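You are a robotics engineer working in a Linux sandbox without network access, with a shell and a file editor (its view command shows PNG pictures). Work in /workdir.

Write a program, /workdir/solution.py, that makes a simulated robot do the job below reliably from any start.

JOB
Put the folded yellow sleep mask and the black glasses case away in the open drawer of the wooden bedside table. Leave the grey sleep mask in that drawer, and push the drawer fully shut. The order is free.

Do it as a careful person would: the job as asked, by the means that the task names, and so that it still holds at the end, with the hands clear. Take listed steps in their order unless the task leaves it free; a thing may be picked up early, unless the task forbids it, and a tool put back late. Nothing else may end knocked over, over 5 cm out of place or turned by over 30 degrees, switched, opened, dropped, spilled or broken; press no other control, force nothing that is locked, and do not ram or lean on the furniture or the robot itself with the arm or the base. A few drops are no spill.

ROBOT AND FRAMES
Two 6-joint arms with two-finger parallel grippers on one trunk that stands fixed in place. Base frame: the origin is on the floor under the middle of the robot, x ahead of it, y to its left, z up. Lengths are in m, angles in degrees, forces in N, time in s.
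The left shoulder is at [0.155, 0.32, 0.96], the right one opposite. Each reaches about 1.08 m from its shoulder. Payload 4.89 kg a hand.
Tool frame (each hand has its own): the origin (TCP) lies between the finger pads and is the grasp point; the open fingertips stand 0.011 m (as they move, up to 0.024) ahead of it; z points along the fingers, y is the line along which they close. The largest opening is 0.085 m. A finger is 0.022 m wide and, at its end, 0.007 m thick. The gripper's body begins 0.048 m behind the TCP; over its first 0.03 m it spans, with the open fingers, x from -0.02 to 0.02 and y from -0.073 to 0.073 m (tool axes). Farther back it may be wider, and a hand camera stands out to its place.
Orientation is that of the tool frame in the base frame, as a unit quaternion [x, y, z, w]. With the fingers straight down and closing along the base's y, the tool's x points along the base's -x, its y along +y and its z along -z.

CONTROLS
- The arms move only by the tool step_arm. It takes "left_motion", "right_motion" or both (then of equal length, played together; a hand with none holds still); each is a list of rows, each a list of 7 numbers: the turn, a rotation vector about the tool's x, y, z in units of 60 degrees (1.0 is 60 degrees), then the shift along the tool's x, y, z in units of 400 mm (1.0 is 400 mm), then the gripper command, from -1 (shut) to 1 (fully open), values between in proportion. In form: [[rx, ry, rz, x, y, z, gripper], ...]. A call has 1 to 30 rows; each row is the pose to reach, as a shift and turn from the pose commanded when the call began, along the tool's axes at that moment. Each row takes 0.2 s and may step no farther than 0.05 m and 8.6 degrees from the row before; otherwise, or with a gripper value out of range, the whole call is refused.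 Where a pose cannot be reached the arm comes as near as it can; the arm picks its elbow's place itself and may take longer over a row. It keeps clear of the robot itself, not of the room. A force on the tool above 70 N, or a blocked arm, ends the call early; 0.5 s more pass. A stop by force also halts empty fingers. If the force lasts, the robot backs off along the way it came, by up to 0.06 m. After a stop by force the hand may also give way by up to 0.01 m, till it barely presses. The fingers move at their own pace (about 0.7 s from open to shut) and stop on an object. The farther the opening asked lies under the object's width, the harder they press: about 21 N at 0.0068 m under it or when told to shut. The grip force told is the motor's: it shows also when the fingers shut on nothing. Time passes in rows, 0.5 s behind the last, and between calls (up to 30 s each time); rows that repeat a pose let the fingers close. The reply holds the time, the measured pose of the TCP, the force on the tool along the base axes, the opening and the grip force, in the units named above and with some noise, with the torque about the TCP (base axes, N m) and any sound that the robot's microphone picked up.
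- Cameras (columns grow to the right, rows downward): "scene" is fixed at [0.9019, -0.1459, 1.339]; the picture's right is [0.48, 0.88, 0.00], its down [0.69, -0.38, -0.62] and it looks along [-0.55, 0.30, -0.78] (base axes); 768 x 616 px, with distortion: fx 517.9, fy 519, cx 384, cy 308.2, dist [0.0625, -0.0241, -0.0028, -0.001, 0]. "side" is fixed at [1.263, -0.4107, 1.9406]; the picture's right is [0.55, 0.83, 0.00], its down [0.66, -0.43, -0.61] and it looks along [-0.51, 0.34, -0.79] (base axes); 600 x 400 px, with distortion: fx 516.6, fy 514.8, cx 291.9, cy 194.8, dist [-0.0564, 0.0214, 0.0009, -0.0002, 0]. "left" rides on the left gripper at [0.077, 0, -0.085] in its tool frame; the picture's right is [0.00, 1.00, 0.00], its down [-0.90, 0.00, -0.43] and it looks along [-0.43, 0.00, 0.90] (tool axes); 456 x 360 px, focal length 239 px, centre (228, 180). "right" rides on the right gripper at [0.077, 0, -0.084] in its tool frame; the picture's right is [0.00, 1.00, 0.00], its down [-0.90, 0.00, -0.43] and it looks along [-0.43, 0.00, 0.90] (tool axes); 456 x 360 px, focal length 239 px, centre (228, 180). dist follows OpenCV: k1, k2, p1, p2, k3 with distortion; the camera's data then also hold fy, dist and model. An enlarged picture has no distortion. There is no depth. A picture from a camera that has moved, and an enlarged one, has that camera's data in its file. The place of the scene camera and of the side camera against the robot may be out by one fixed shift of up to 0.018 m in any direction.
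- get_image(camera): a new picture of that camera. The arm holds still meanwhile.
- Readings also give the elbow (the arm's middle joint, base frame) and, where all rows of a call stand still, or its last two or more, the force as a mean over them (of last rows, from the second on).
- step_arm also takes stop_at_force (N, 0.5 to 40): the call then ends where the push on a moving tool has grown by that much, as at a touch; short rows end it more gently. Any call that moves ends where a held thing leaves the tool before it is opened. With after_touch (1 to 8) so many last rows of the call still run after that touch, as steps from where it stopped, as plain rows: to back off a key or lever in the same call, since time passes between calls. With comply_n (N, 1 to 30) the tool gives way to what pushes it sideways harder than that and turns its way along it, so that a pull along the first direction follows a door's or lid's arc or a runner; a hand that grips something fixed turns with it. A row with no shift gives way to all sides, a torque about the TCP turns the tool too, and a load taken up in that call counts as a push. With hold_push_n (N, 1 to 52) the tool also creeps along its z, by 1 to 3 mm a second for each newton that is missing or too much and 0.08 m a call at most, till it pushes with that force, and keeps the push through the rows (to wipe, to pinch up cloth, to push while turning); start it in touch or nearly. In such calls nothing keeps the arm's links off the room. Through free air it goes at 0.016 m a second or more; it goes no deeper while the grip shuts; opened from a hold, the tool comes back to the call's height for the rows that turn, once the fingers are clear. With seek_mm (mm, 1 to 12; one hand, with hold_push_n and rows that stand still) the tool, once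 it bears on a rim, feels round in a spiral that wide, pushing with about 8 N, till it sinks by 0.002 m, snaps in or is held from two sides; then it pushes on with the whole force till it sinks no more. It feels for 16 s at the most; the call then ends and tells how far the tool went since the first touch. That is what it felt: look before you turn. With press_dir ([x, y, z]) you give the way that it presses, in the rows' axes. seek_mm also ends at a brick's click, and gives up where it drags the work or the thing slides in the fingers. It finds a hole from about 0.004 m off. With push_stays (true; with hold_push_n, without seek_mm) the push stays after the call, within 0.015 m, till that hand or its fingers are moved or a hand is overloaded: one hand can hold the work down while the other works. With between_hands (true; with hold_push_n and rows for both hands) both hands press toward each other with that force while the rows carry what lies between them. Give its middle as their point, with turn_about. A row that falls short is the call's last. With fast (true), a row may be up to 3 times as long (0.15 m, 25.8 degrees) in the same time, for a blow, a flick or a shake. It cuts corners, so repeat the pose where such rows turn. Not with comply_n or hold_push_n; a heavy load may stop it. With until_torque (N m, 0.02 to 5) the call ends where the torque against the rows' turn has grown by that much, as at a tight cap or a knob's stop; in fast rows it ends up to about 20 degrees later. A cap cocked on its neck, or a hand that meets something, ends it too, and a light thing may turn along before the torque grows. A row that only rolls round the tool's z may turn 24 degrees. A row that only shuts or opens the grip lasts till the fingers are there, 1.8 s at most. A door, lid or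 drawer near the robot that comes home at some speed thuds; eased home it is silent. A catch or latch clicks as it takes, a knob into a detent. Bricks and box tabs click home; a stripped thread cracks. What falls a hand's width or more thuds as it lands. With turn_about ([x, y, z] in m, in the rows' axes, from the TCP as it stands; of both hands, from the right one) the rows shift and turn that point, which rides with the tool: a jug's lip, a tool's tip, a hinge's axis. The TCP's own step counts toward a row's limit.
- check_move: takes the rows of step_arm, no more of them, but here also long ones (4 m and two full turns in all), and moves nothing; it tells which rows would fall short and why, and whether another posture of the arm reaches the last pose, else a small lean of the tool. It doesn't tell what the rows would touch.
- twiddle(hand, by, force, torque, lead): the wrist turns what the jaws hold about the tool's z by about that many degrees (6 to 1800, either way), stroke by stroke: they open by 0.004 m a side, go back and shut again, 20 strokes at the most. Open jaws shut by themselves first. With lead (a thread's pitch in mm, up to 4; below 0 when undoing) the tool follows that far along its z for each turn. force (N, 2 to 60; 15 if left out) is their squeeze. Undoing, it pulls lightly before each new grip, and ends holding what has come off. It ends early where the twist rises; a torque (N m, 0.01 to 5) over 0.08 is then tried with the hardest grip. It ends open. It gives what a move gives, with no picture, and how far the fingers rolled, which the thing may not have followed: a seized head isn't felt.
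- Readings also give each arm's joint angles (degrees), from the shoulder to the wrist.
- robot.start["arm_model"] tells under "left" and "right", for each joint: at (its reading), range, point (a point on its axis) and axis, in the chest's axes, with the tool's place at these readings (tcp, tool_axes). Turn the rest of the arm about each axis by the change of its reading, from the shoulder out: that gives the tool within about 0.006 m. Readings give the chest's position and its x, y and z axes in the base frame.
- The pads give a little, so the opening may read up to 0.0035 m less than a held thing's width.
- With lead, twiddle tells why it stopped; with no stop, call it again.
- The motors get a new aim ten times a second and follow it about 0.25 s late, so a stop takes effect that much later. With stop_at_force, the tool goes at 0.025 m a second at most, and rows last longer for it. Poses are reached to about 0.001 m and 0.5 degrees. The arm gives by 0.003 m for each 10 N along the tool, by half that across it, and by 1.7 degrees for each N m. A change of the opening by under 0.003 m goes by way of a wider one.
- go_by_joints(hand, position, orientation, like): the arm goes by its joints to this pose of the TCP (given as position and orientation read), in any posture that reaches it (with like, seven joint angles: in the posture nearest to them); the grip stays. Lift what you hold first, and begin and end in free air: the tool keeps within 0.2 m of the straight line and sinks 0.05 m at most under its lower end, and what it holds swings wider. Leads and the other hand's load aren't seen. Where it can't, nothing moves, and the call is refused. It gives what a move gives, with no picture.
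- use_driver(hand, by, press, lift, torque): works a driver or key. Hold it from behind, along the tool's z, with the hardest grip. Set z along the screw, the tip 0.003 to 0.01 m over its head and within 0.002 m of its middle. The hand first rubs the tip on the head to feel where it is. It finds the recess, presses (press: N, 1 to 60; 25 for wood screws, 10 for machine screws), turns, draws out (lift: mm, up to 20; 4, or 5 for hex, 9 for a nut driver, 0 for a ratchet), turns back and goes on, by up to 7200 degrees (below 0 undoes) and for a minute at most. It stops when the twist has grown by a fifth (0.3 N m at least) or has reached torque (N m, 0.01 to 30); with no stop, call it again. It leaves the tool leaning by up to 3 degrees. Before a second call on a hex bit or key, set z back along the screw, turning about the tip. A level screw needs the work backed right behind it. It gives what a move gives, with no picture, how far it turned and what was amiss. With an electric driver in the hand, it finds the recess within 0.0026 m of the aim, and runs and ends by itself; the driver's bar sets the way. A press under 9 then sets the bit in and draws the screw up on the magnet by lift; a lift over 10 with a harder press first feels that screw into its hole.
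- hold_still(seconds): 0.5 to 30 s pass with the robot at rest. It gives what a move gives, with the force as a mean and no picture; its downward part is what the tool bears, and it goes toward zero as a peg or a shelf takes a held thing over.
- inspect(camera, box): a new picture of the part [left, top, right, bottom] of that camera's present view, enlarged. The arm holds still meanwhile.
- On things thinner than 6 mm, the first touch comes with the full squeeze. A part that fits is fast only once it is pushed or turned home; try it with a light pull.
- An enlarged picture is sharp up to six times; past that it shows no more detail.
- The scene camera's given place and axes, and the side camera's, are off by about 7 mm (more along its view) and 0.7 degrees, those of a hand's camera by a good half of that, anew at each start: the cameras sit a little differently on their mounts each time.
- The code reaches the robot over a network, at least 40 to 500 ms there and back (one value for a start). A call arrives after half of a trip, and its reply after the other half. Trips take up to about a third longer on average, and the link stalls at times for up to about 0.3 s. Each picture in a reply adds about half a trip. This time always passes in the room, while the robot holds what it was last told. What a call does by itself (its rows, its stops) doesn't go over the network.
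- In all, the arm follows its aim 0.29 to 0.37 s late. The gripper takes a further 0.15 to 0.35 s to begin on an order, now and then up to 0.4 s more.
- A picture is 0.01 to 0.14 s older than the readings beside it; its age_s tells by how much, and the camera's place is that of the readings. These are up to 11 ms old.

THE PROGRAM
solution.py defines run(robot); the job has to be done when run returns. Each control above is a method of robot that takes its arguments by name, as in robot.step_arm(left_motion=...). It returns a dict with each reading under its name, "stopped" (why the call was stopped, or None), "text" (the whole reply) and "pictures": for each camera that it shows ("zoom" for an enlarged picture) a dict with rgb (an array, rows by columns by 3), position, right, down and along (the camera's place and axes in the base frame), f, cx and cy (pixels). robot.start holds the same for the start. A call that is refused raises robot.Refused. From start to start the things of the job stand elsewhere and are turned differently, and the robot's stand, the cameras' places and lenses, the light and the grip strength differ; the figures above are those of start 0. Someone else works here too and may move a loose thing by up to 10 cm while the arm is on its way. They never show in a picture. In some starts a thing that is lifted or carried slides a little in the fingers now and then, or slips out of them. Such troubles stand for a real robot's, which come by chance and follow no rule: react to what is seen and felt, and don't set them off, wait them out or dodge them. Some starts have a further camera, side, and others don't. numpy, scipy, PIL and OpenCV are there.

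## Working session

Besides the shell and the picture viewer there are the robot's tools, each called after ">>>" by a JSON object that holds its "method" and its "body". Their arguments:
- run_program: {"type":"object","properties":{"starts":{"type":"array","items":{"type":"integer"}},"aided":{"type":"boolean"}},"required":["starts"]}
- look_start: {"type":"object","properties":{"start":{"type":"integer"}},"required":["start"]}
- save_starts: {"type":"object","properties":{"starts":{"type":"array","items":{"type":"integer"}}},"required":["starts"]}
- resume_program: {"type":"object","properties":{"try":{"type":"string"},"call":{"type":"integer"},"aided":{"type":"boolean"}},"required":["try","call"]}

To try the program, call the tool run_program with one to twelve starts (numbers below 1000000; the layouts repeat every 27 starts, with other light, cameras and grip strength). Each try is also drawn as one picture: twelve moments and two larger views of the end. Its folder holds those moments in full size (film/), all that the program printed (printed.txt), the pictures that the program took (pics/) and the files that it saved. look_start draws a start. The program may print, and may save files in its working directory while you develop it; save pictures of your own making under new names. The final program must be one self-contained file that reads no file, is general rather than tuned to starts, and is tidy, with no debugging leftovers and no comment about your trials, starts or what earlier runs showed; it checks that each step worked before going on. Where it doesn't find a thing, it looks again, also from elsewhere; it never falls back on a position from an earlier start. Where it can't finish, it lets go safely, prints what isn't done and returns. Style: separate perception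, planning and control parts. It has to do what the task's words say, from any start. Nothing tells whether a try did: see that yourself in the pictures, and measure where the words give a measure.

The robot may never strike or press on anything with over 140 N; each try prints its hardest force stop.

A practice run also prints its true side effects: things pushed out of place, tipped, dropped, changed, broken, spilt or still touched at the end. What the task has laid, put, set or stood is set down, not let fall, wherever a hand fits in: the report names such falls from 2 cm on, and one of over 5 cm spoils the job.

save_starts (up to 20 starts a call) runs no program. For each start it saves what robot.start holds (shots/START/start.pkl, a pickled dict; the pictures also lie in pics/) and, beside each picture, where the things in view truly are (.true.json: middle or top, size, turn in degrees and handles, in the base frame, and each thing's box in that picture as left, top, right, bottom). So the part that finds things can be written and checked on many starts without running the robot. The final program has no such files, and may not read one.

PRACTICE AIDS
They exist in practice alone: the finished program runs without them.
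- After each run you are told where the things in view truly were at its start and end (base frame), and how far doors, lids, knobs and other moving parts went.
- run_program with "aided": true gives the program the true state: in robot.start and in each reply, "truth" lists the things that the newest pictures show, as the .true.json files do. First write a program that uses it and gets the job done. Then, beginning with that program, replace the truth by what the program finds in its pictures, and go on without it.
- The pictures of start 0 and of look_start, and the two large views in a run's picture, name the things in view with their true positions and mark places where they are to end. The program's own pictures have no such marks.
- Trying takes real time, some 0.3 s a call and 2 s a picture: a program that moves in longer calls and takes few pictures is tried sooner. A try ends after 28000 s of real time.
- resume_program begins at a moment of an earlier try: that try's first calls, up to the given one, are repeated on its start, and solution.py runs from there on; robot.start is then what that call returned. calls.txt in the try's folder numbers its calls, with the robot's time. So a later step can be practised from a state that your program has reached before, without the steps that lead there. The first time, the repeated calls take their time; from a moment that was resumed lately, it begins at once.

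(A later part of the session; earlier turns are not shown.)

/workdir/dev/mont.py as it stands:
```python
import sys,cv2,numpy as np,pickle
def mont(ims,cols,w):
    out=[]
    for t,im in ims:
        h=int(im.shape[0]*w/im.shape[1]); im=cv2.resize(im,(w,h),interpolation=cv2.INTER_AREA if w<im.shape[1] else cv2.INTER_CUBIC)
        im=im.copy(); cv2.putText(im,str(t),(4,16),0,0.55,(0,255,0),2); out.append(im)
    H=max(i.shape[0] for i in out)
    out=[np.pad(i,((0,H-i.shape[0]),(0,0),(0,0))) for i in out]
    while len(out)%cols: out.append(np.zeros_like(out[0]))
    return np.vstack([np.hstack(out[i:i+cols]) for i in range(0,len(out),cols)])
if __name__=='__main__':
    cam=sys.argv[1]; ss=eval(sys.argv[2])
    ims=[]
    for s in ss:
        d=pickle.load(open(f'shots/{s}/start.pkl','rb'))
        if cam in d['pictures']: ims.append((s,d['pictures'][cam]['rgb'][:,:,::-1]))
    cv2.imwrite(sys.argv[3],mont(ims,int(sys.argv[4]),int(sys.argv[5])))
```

View /workdir/dev/m1.png

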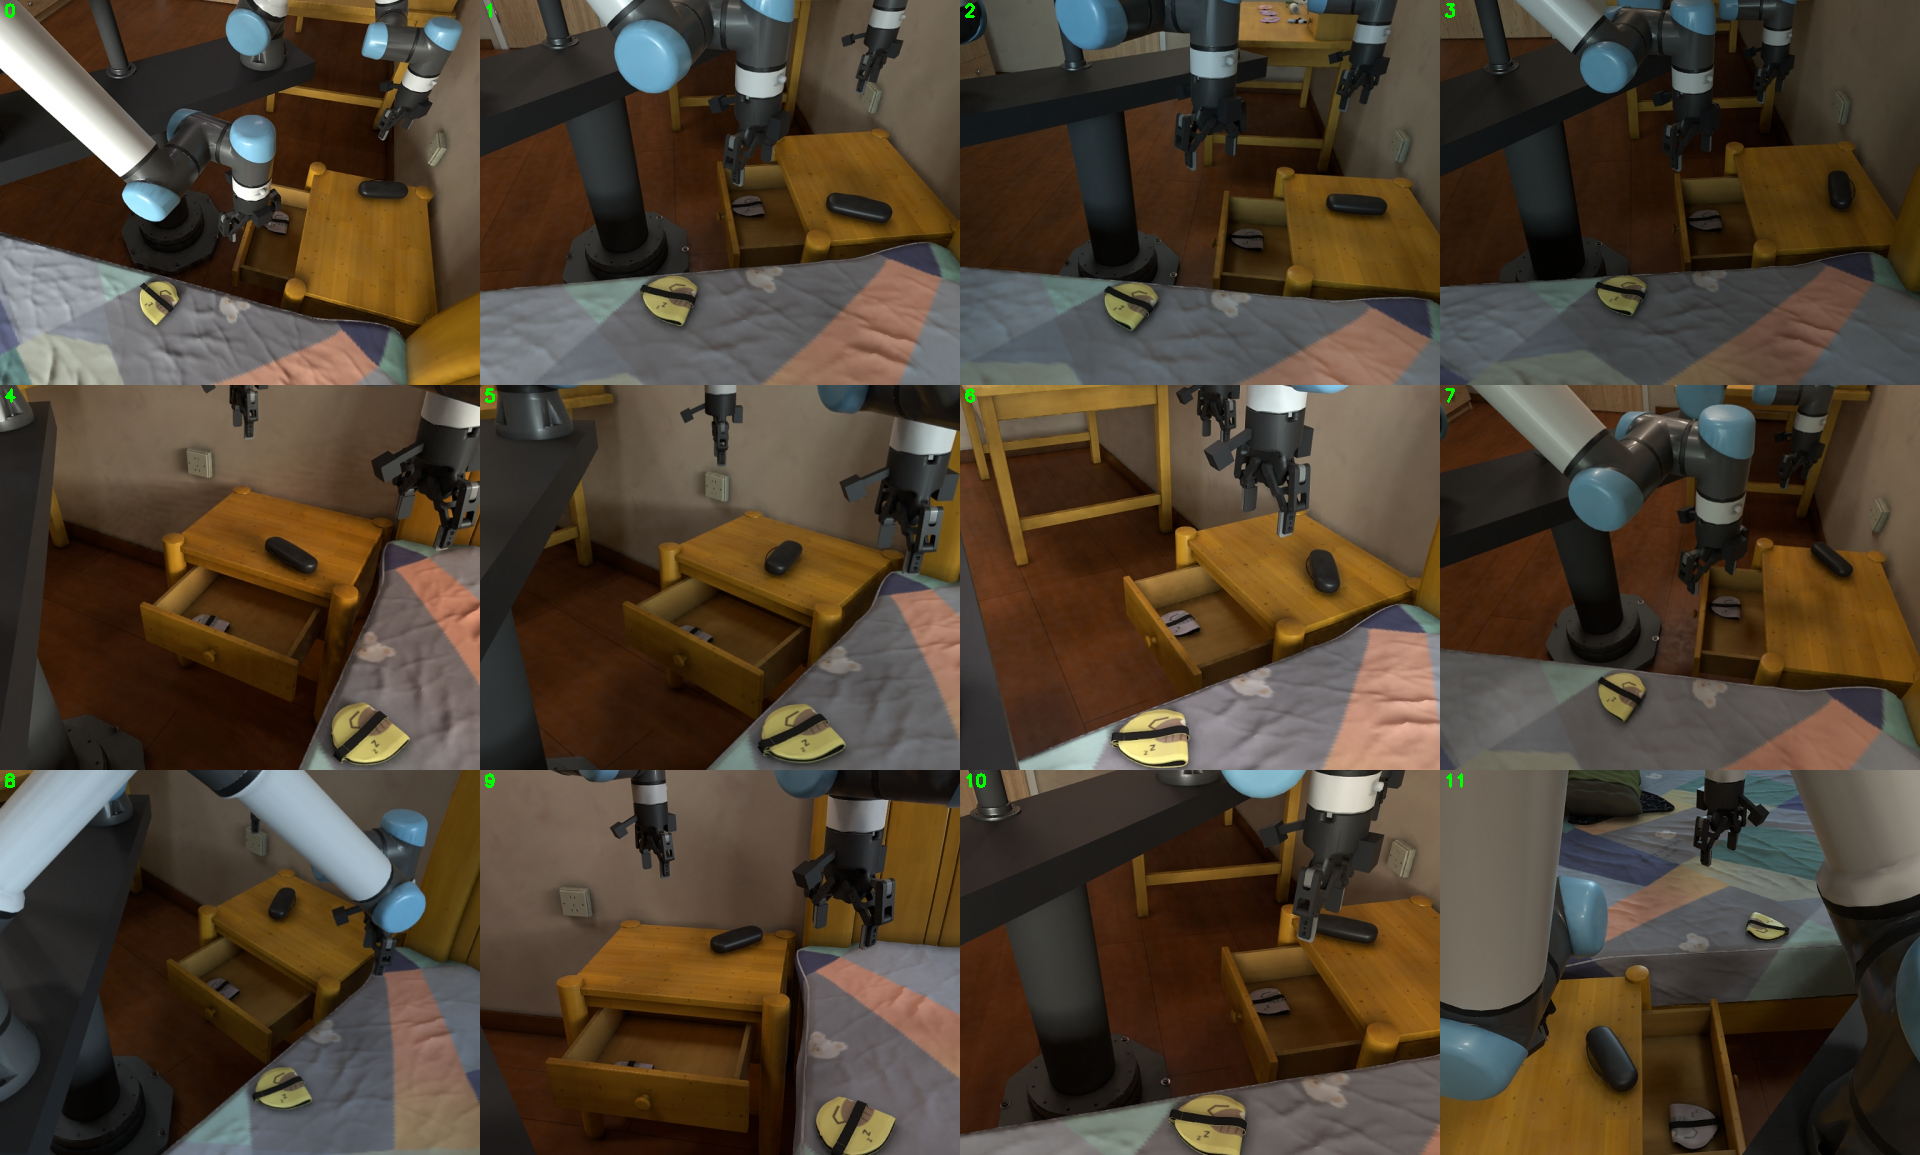

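View /workdir/dev/m2.png

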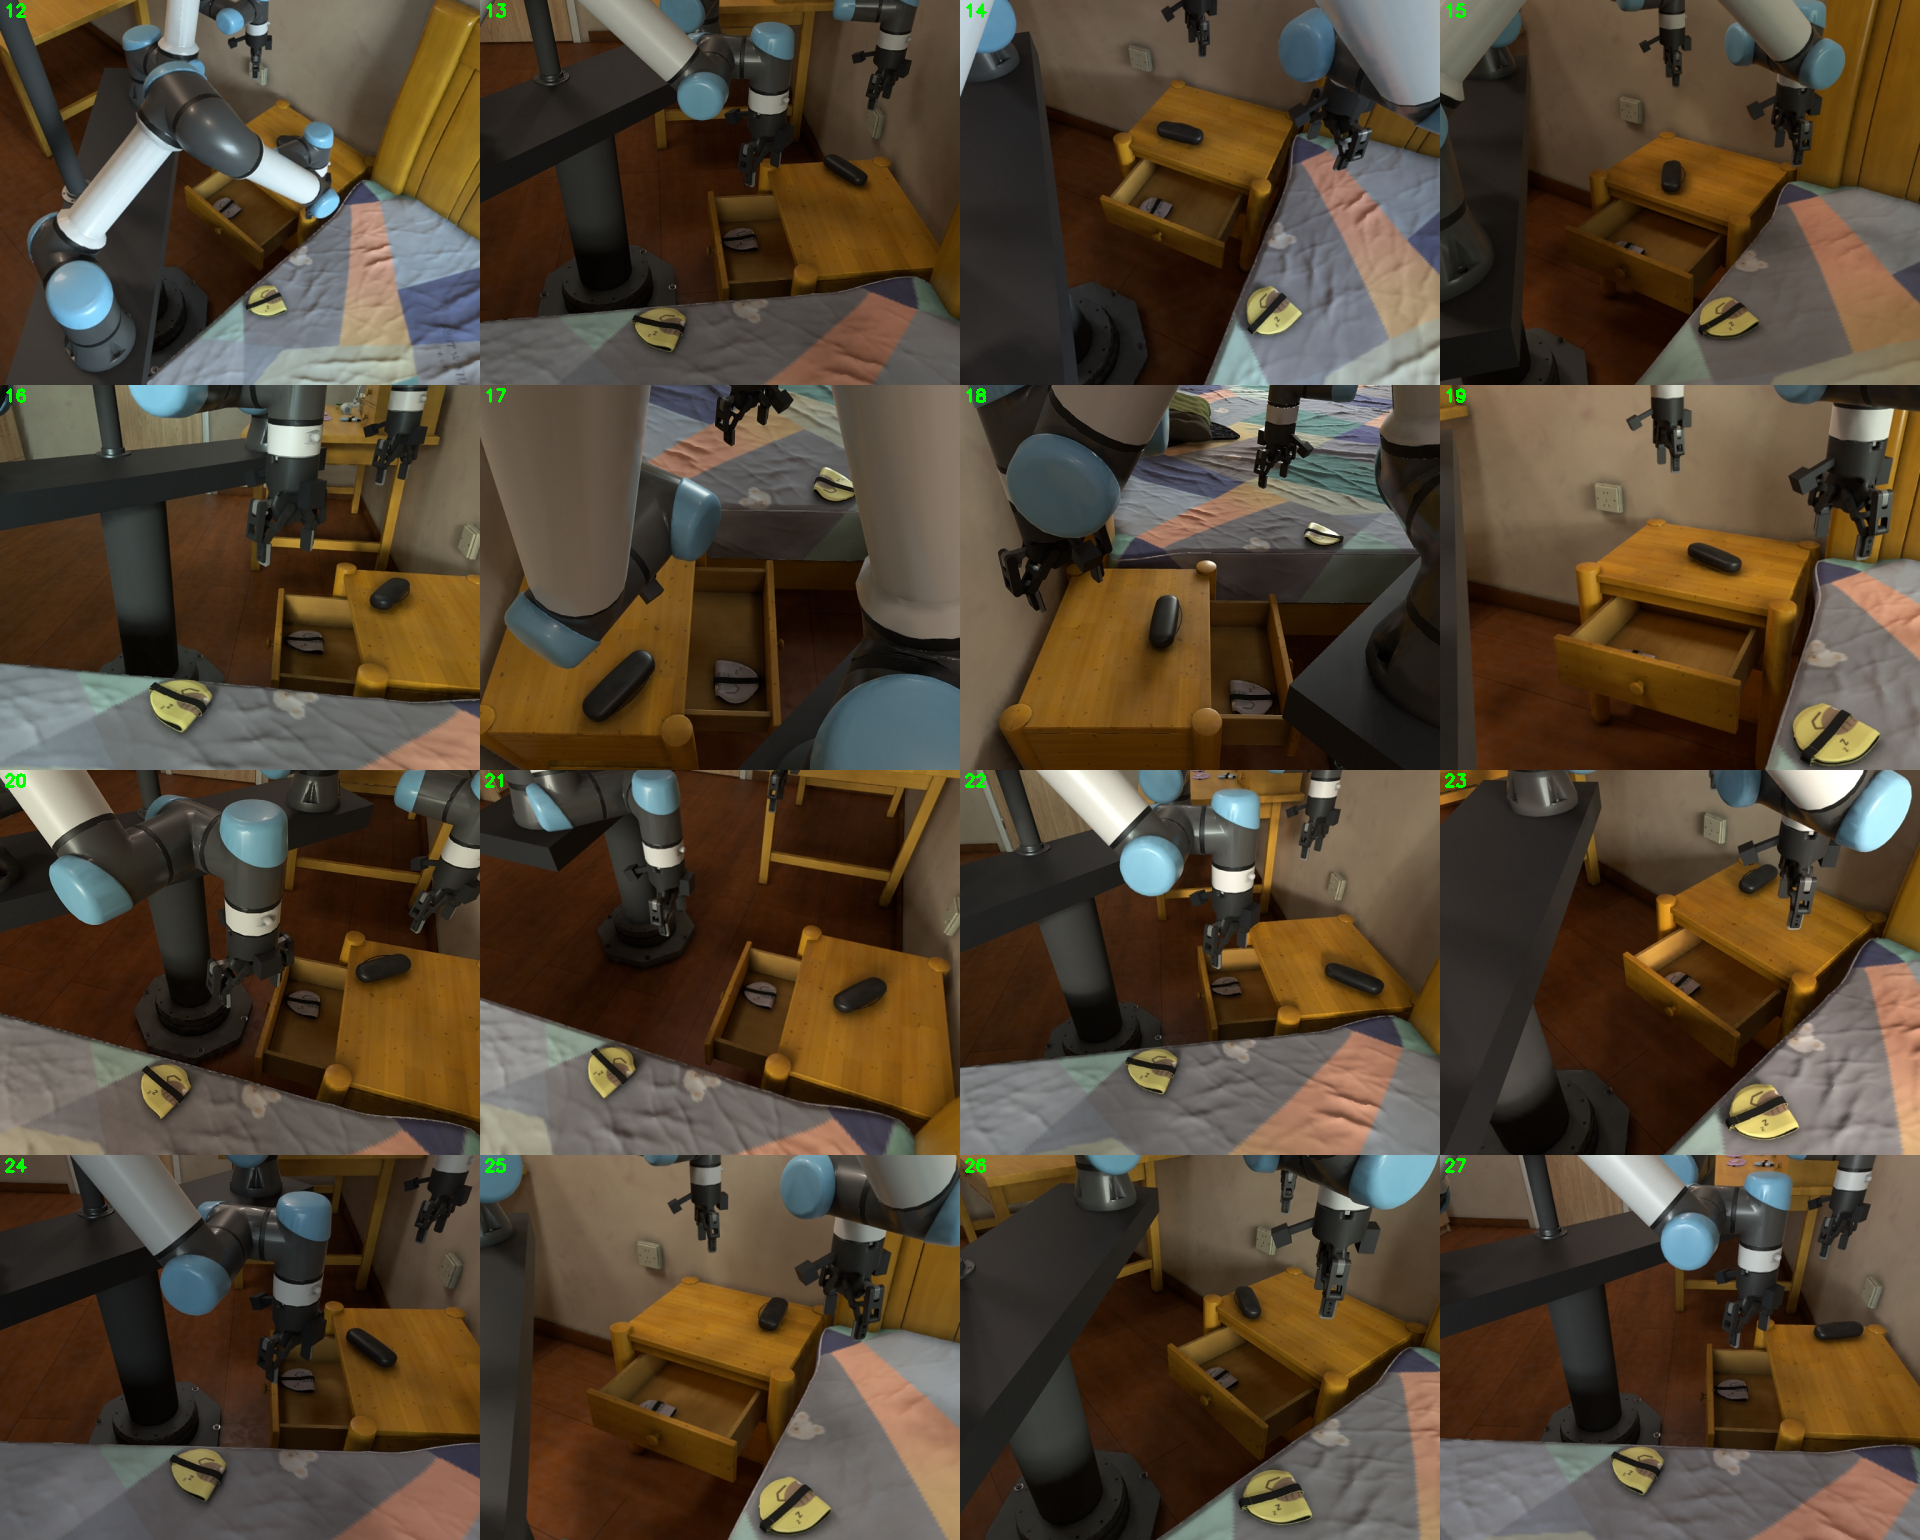

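```bash
cd /workdir; cat > dev/common.py <<'E'
import json,pickle,glob,numpy as np
def load(s): return pickle.load(open(f'/workdir/shots/{s}/start.pkl','rb'))
def truth(s):
    T={}
    for f in glob.glob(f'/workdir/shots/{s}/pics/*.true.json'):
        for t in json.load(open(f))['things']:
            n=t['name']
            if n=='bedside drawer' and 'top' in t: n='floor'
            T[n]=t
    return T
E
python3 - <<'E'
import sys; sys.path.insert(0,'dev')
from common import *
for s in range(40):
    T=truth(s)
    m=T['yellow sleep mask'];c=T['glasses case'];d=T['bedside drawer'];f=T['floor']
    ax=np.array(d['axis']); 
    print(s,'M',m['centre'],m['top_z'],'C',c['centre'],c['size'],c['yaw'],'D',d['handles'][0],round(np.degrees(np.arctan2(ax[1],ax[0]))),d['now'],'F',f['top'],f['size'],f['yaw'],[k for k in T if k not in('yellow sleep mask','glasses case','bedside drawer','floor')])
E
```

```text
0 M [0.506, -0.169, 0.498] 0.51 C [0.521, 0.631, 0.493] [0.159, 0.064, 0.04] -123.0 D [0.341, 0.194, 0.352] -135 0.198 F [0.476, 0.329, 0.307] [0.344, 0.315] -45.0 []
1 M [0.506, -0.24, 0.498] 0.51 C [0.69, 0.259, 0.493] [0.159, 0.064, 0.04] -161.0 D [0.341, 0.123, 0.352] -135 0.198 F [0.476, 0.258, 0.307] [0.344, 0.315] -45.0 []
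2 M [0.541, -0.205, 0.498] 0.51 C [0.618, 0.473, 0.493] [0.159, 0.064, 0.04] -137.0 D [0.376, 0.159, 0.352] -135 0.198 F [0.511, 0.294, 0.307] [0.344, 0.315] -45.0 []
3 M [0.506, -0.169, 0.498] 0.51 C [0.691, 0.504, 0.493] [0.159, 0.064, 0.04] 121.0 D [0.341, 0.194, 0.352] -135 0.198 F [0.476, 0.329, 0.307] [0.344, 0.315] -45.0 ['grey sleep mask']
4 M [0.576, -0.311, 0.498] 0.51 C [0.661, 0.197, 0.493] [0.159, 0.064, 0.04] -67.0 D [0.412, 0.052, 0.352] -135 0.198 F [0.547, 0.188, 0.307] [0.344, 0.315] -45.0 []
5 M [0.506, -0.169, 0.498] 0.51 C [0.614, 0.41, 0.493] [0.159, 0.064, 0.04] -123.0 D [0.341, 0.194, 0.352] -135 0.198 F [0.476, 0.329, 0.307] [0.344, 0.315] -45.0 []
6 M [0.338, -0.277, 0.498] 0.51 C [0.882, -0.01, 0.493] [0.159, 0.064, 0.04] -123.0 D [0.478, 0.096, 0.352] 180 0.198 F [0.67, 0.096, 0.307] [0.344, 0.315] -90.0 []
7 M [0.506, -0.169, 0.498] 0.51 C [0.516, 0.611, 0.493] [0.159, 0.064, 0.04] -12.0 D [0.341, 0.194, 0.352] -135 0.198 F [0.476, 0.329, 0.307] [0.344, 0.315] -45.0 []
8 M [0.506, -0.24, 0.498] 0.51 C [0.559, 0.472, 0.493] [0.159, 0.064, 0.04] 71.0 D [0.341, 0.123, 0.352] -135 0.198 F [0.476, 0.258, 0.307] [0.344, 0.315] -45.0 []
9 M [0.576, -0.24, 0.498] 0.51 C [0.831, 0.389, 0.493] [0.159, 0.064, 0.04] -179.0 D [0.412, 0.123, 0.352] -135 0.198 F [0.547, 0.258, 0.307] [0.344, 0.315] -45.0 []
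10 M [0.506, -0.169, 0.498] 0.51 C [0.474, 0.477, 0.493] [0.159, 0.064, 0.04] -172.0 D [0.341, 0.194, 0.352] -135 0.198 F [0.476, 0.329, 0.307] [0.344, 0.315] -45.0 []
11 M [0.506, -0.169, 0.498] 0.51 C [0.519, 0.39, 0.493] [0.159, 0.064, 0.04] 163.0 D [0.341, 0.194, 0.352] -135 0.198 F [0.476, 0.329, 0.307] [0.344, 0.315] -45.0 []
12 M [0.435, -0.169, 0.498] 0.51 C [0.565, 0.503, 0.493] [0.159, 0.064, 0.04] 166.0 D [0.27, 0.194, 0.352] -135 0.198 F [0.406, 0.329, 0.307] [0.344, 0.315] -45.0 []
13 M [0.506, -0.24, 0.498] 0.51 C [0.53, 0.55, 0.493] [0.159, 0.064, 0.04] -16.0 D [0.341, 0.123, 0.352] -135 0.198 F [0.476, 0.259, 0.307] [0.344, 0.315] -45.0 []
14 M [0.506, -0.24, 0.498] 0.51 C [0.506, 0.393, 0.493] [0.159, 0.064, 0.04] 140.0 D [0.341, 0.123, 0.352] -135 0.198 F [0.476, 0.258, 0.307] [0.344, 0.315] -45.0 []
15 M [0.506, -0.311, 0.498] 0.51 C [0.534, 0.291, 0.493] [0.159, 0.064, 0.04] 76.0 D [0.341, 0.052, 0.352] -135 0.198 F [0.476, 0.188, 0.307] [0.344, 0.315] -45.0 []
16 M [0.506, -0.169, 0.498] 0.51 C [0.504, 0.464, 0.493] [0.159, 0.064, 0.04] 102.0 D [0.341, 0.194, 0.352] -135 0.198 F [0.476, 0.329, 0.307] [0.344, 0.315] -45.0 []
17 M [0.506, -0.24, 0.498] 0.51 C [0.46, 0.466, 0.493] [0.159, 0.064, 0.04] -83.0 D [0.341, 0.123, 0.352] -135 0.198 F [0.476, 0.259, 0.307] [0.344, 0.315] -45.0 ['grey sleep mask']
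18 M [0.506, -0.169, 0.498] 0.51 C [0.573, 0.404, 0.493] [0.159, 0.064, 0.04] -48.0 D [0.341, 0.194, 0.352] -135 0.198 F [0.476, 0.329, 0.307] [0.344, 0.315] -45.0 []
19 M [0.576, -0.24, 0.498] 0.51 C [0.694, 0.36, 0.493] [0.159, 0.064, 0.04] -69.0 D [0.412, 0.123, 0.352] -135 0.198 F [0.547, 0.258, 0.307] [0.344, 0.315] -45.0 []
20 M [0.506, -0.24, 0.498] 0.51 C [0.468, 0.414, 0.493] [0.159, 0.064, 0.04] -100.0 D [0.341, 0.123, 0.352] -135 0.198 F [0.476, 0.258, 0.307] [0.344, 0.315] -45.0 []
21 M [0.438, -0.877, 0.498] 0.51 C [0.949, -0.482, 0.493] [0.159, 0.064, 0.04] 49.0 D [0.578, -0.504, 0.352] 180 0.198 F [0.769, -0.504, 0.307] [0.344, 0.315] -90.0 []
22 M [0.506, -0.169, 0.498] 0.51 C [0.739, 0.406, 0.493] [0.159, 0.064, 0.04] 0.0 D [0.341, 0.194, 0.352] -135 0.198 F [0.476, 0.329, 0.307] [0.344, 0.315] -45.0 []
23 M [0.506, -0.169, 0.498] 0.51 C [0.608, 0.614, 0.493] [0.159, 0.064, 0.04] -133.0 D [0.341, 0.194, 0.352] -135 0.198 F [0.476, 0.329, 0.307] [0.344, 0.315] -45.0 []
24 M [0.506, -0.169, 0.498] 0.51 C [0.52, 0.412, 0.493] [0.159, 0.064, 0.04] -11.0 D [0.341, 0.194, 0.352] -135 0.198 F [0.476, 0.329, 0.307] [0.344, 0.315] -45.0 []
25 M [0.506, -0.169, 0.498] 0.51 C [0.751, 0.436, 0.493] [0.159, 0.064, 0.04] -129.0 D [0.341, 0.194, 0.352] -135 0.198 F [0.476, 0.329, 0.307] [0.344, 0.315] -45.0 []
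26 M [0.506, -0.169, 0.498] 0.51 C [0.436, 0.494, 0.493] [0.159, 0.064, 0.04] -76.0 D [0.341, 0.194, 0.352] -135 0.198 F [0.476, 0.329, 0.307] [0.344, 0.315] -45.0 []
27 M [0.506, -0.169, 0.498] 0.51 C [0.521, 0.631, 0.493] [0.159, 0.064, 0.04] -123.0 D [0.341, 0.194, 0.352] -135 0.198 F [0.476, 0.329, 0.307] [0.344, 0.315] -45.0 []
28 M [0.506, -0.24, 0.498] 0.51 C [0.69, 0.259, 0.493] [0.159, 0.064, 0.04] -161.0 D [0.341, 0.123, 0.352] -135 0.198 F [0.476, 0.258, 0.307] [0.344, 0.315] -45.0 []
29 M [0.541, -0.205, 0.498] 0.51 C [0.618, 0.473, 0.493] [0.159, 0.064, 0.04] -137.0 D [0.376, 0.159, 0.352] -135 0.198 F [0.511, 0.294, 0.307] [0.344, 0.315] -45.0 []
30 M [0.506, -0.169, 0.498] 0.51 C [0.691, 0.504, 0.493] [0.159, 0.064, 0.04] 121.0 D [0.341, 0.194, 0.352] -135 0.198 F [0.476, 0.329, 0.307] [0.344, 0.315] -45.0 []
31 M [0.576, -0.311, 0.498] 0.51 C [0.661, 0.197, 0.493] [0.159, 0.064, 0.04] -67.0 D [0.412, 0.052, 0.352] -135 0.198 F [0.547, 0.188, 0.307] [0.344, 0.315] -45.0 []
32 M [0.506, -0.169, 0.498] 0.51 C [0.613, 0.41, 0.493] [0.159, 0.064, 0.04] -123.0 D [0.341, 0.194, 0.352] -135 0.198 F [0.476, 0.329, 0.307] [0.344, 0.315] -45.0 []
33 M [0.338, -0.277, 0.498] 0.51 C [0.882, -0.01, 0.493] [0.159, 0.064, 0.04] -123.0 D [0.478, 0.096, 0.352] 180 0.198 F [0.67, 0.096, 0.307] [0.344, 0.315] -90.0 []
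34 M [0.506, -0.169, 0.498] 0.51 C [0.516, 0.611, 0.493] [0.159, 0.064, 0.04] -12.0 D [0.341, 0.194, 0.352] -135 0.198 F [0.476, 0.329, 0.307] [0.344, 0.315] -45.0 []
35 M [0.506, -0.24, 0.498] 0.51 C [0.559, 0.472, 0.493] [0.159, 0.064, 0.04] 71.0 D [0.341, 0.123, 0.352] -135 0.198 F [0.476, 0.258, 0.307] [0.344, 0.315] -45.0 ['grey sleep mask']
36 M [0.576, -0.24, 0.498] 0.51 C [0.831, 0.389, 0.493] [0.159, 0.064, 0.04] -179.0 D [0.412, 0.123, 0.352] -135 0.198 F [0.547, 0.258, 0.307] [0.344, 0.315] -45.0 []
37 M [0.506, -0.169, 0.498] 0.51 C [0.474, 0.477, 0.493] [0.159, 0.064, 0.04] -172.0 D [0.341, 0.194, 0.352] -135 0.198 F [0.476, 0.329, 0.307] [0.344, 0.315] -45.0 []
38 M [0.506, -0.169, 0.498] 0.51 C [0.519, 0.39, 0.493] [0.159, 0.064, 0.04] 163.0 D [0.341, 0.194, 0.352] -135 0.198 F [0.476, 0.329, 0.307] [0.344, 0.315] -45.0 []
39 M [0.435, -0.169, 0.498] 0.51 C [0.565, 0.503, 0.493] [0.159, 0.064, 0.04] 166.0 D [0.27, 0.194, 0.352] -135 0.198 F [0.406, 0.329, 0.307] [0.344, 0.315] -45.0 []
```

```bash
cd /workdir; python3 dev/mont.py scene "[6,9,21,17]" dev/m1.png 2 960; python3 dev/mont.py side "range(0,24)" dev/m2.png 4 480; cat shots/3/pics/000_scene.true.json; grep -l grey shots/*/pics/*.true.json | xargs grep -o '{"name": "grey[^}]*}'; python3 - <<'E'
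import sys; sys.path.insert(0,'dev')
from common import *
for s in [0,1,6,21]:
    print(truth(s)['yellow sleep mask'])
    d=load(s); print(d['left_joint angles'],d['right_joint angles'])
E
```

```text
{"time_s": 0.0, "things": [{"name": "yellow sleep mask", "centre": [0.506, -0.169, 0.498], "corners": [[0.537, -0.119, 0.5], [0.469, -0.138, 0.493], [0.455, -0.198, 0.5], [0.569, -0.195, 0.5]], "top_z": 0.51, "box": [246, 441, 331, 506]}, {"name": "bedside drawer", "top": [0.476, 0.329, 0.307], "size": [0.344, 0.315], "yaw": -45.0}, {"name": "glasses case", "centre": [0.691, 0.504, 0.493], "size": [0.159, 0.064, 0.04], "yaw": 121.0, "tilt": 1, "foot_top_z": [0.472, 0.514], "box": [620, 272, 665, 335]}, {"name": "bedside drawer", "centre": [0.458, 0.311, 0.338], "handles": [[0.341, 0.194, 0.352]], "moves": "slides", "axis": [-0.71, -0.71, 0.0], "now": 0.198, "shut_open": [0.0, 0.27], "box": [370, 277, 507, 435]}, {"name": "grey sleep mask", "centre": [0.359, 0.318, 0.315], "corners": [[0.367, 0.377, 0.317], [0.313, 0.331, 0.31], [0.325, 0.271, 0.317], [0.428, 0.32, 0.317]], "top_z": 0.327, "box": [393, 335, 451, 371]}]}shots/17/pics/000_left.true.json:{"name": "grey sleep mask", "centre": [0.359, 0.247, 0.315], "corners": [[0.367, 0.306, 0.317], [0.313, 0.261, 0.31], [0.325, 0.201, 0.317], [0.428, 0.249, 0.317]], "top_z": 0.327, "box": [112, 9, 177, 83]}
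shots/17/pics/000_right.true.json:{"name": "grey sleep mask", "centre": [0.359, 0.247, 0.315], "corners": [[0.367, 0.306, 0.317], [0.313, 0.261, 0.31], [0.325, 0.201, 0.317], [0.428, 0.249, 0.317]], "top_z": 0.327}
shots/17/pics/000_scene.true.json:{"name": "grey sleep mask", "centre": [0.359, 0.247, 0.315], "corners": [[0.367, 0.306, 0.317], [0.313, 0.261, 0.31], [0.325, 0.201, 0.317], [0.428, 0.249, 0.317]], "top_z": 0.327, "box": [373, 440, 452, 511]}
shots/17/pics/000_side.true.json:{"name": "grey sleep mask", "centre": [0.359, 0.247, 0.315], "corners": [[0.367, 0.306, 0.317], [0.313, 0.261, 0.31], [0.325, 0.201, 0.317], [0.428, 0.249, 0.317]], "top_z": 0.327}
shots/3/pics/000_left.true.json:{"name": "grey sleep mask", "centre": [0.359, 0.318, 0.315], "corners": [[0.367, 0.377, 0.317], [0.313, 0.331, 0.31], [0.325, 0.271, 0.317], [0.428, 0.32, 0.317]], "top_z": 0.327, "box": [81, 39, 149, 110]}
shots/3/pics/000_right.true.json:{"name": "grey sleep mask", "centre": [0.359, 0.318, 0.315], "corners": [[0.367, 0.377, 0.317], [0.313, 0.331, 0.31], [0.325, 0.271, 0.317], [0.428, 0.32, 0.317]], "top_z": 0.327, "box": [369, 0, 426, 38]}
shots/3/pics/000_scene.true.json:{"name": "grey sleep mask", "centre": [0.359, 0.318, 0.315], "corners": [[0.367, 0.377, 0.317], [0.313, 0.331, 0.31], [0.325, 0.271, 0.317], [0.428, 0.32, 0.317]], "top_z": 0.327, "box": [393, 335, 451, 371]}
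shots/3/pics/000_side.true.json:{"name": "grey sleep mask", "centre": [0.359, 0.318, 0.315], "corners": [[0.367, 0.377, 0.317], [0.313, 0.331, 0.31], [0.325, 0.271, 0.317], [0.428, 0.32, 0.317]], "top_z": 0.327, "box": [270, 216, 297, 234]}
shots/35/pics/000_left.true.json:{"name": "grey sleep mask", "centre": [0.359, 0.247, 0.315], "corners": [[0.367, 0.306, 0.317], [0.313, 0.26, 0.31], [0.325, 0.201, 0.317], [0.428, 0.249, 0.317]], "top_z": 0.327, "box": [109, 38, 172, 106]}
shots/35/pics/000_right.true.json:{"name": "grey sleep mask", "centre": [0.359, 0.247, 0.315], "corners": [[0.367, 0.306, 0.317], [0.313, 0.26, 0.31], [0.325, 0.201, 0.317], [0.428, 0.249, 0.317]], "top_z": 0.327, "box": [333, 0, 381, 29]}
shots/35/pics/000_scene.true.json:{"name": "grey sleep mask", "centre": [0.359, 0.247, 0.315], "corners": [[0.367, 0.306, 0.317], [0.313, 0.26, 0.31], [0.325, 0.201, 0.317], [0.428, 0.249, 0.317]], "top_z": 0.327, "box": [292, 322, 342, 354]}
shots/35/pics/000_side.true.json:{"name": "grey sleep mask", "centre": [0.359, 0.247, 0.315], "corners": [[0.367, 0.306, 0.317], [0.313, 0.26, 0.31], [0.325, 0.201, 0.317], [0.428, 0.249, 0.317]], "top_z": 0.327, "box": [324, 254, 368, 280]}
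{'name': 'yellow sleep mask', 'centre': [0.506, -0.169, 0.498], 'corners': [[0.538, -0.119, 0.5], [0.469, -0.138, 0.493], [0.456, -0.198, 0.5], [0.569, -0.195, 0.5]], 'top_z': 0.51}
[-43.4, 29.4, 0.0, 131.5, 161.0, 90.0, -43.4] [34.7, 48.9, 0.0, 86.9, 135.8, 90.0, 34.7]
{'name': 'yellow sleep mask', 'centre': [0.506, -0.24, 0.498], 'corners': [[0.537, -0.19, 0.5], [0.469, -0.209, 0.493], [0.455, -0.269, 0.5], [0.569, -0.266, 0.5]], 'top_z': 0.51}
[-26.4, 35.3, 0.0, 124.0, 159.3, 90.0, -26.4] [24.3, 39.8, 0.0, 103.3, 143.1, 90.0, 24.3]
{'name': 'yellow sleep mask', 'centre': [0.338, -0.277, 0.498], 'corners': [[0.396, -0.264, 0.5], [0.334, -0.23, 0.493], [0.282, -0.262, 0.5], [0.364, -0.341, 0.5]], 'top_z': 0.51}
[0.0, 46.1, 0.0, 87.3, 133.4, 90.0, 0.0] [7.9, 25.7, 0.0, 117.6, 143.3, 90.0, 7.9]
{'name': 'yellow sleep mask', 'centre': [0.438, -0.877, 0.498], 'corners': [[0.496, -0.864, 0.5], [0.433, -0.83, 0.493], [0.382, -0.862, 0.5], [0.464, -0.941, 0.5]], 'top_z': 0.51}
[32.0, 45.7, 0.0, 82.1, 127.8, 90.0, 32.0] [-39.0, 30.4, 0.0, 131.2, 161.5, 90.0, -38.9]
```

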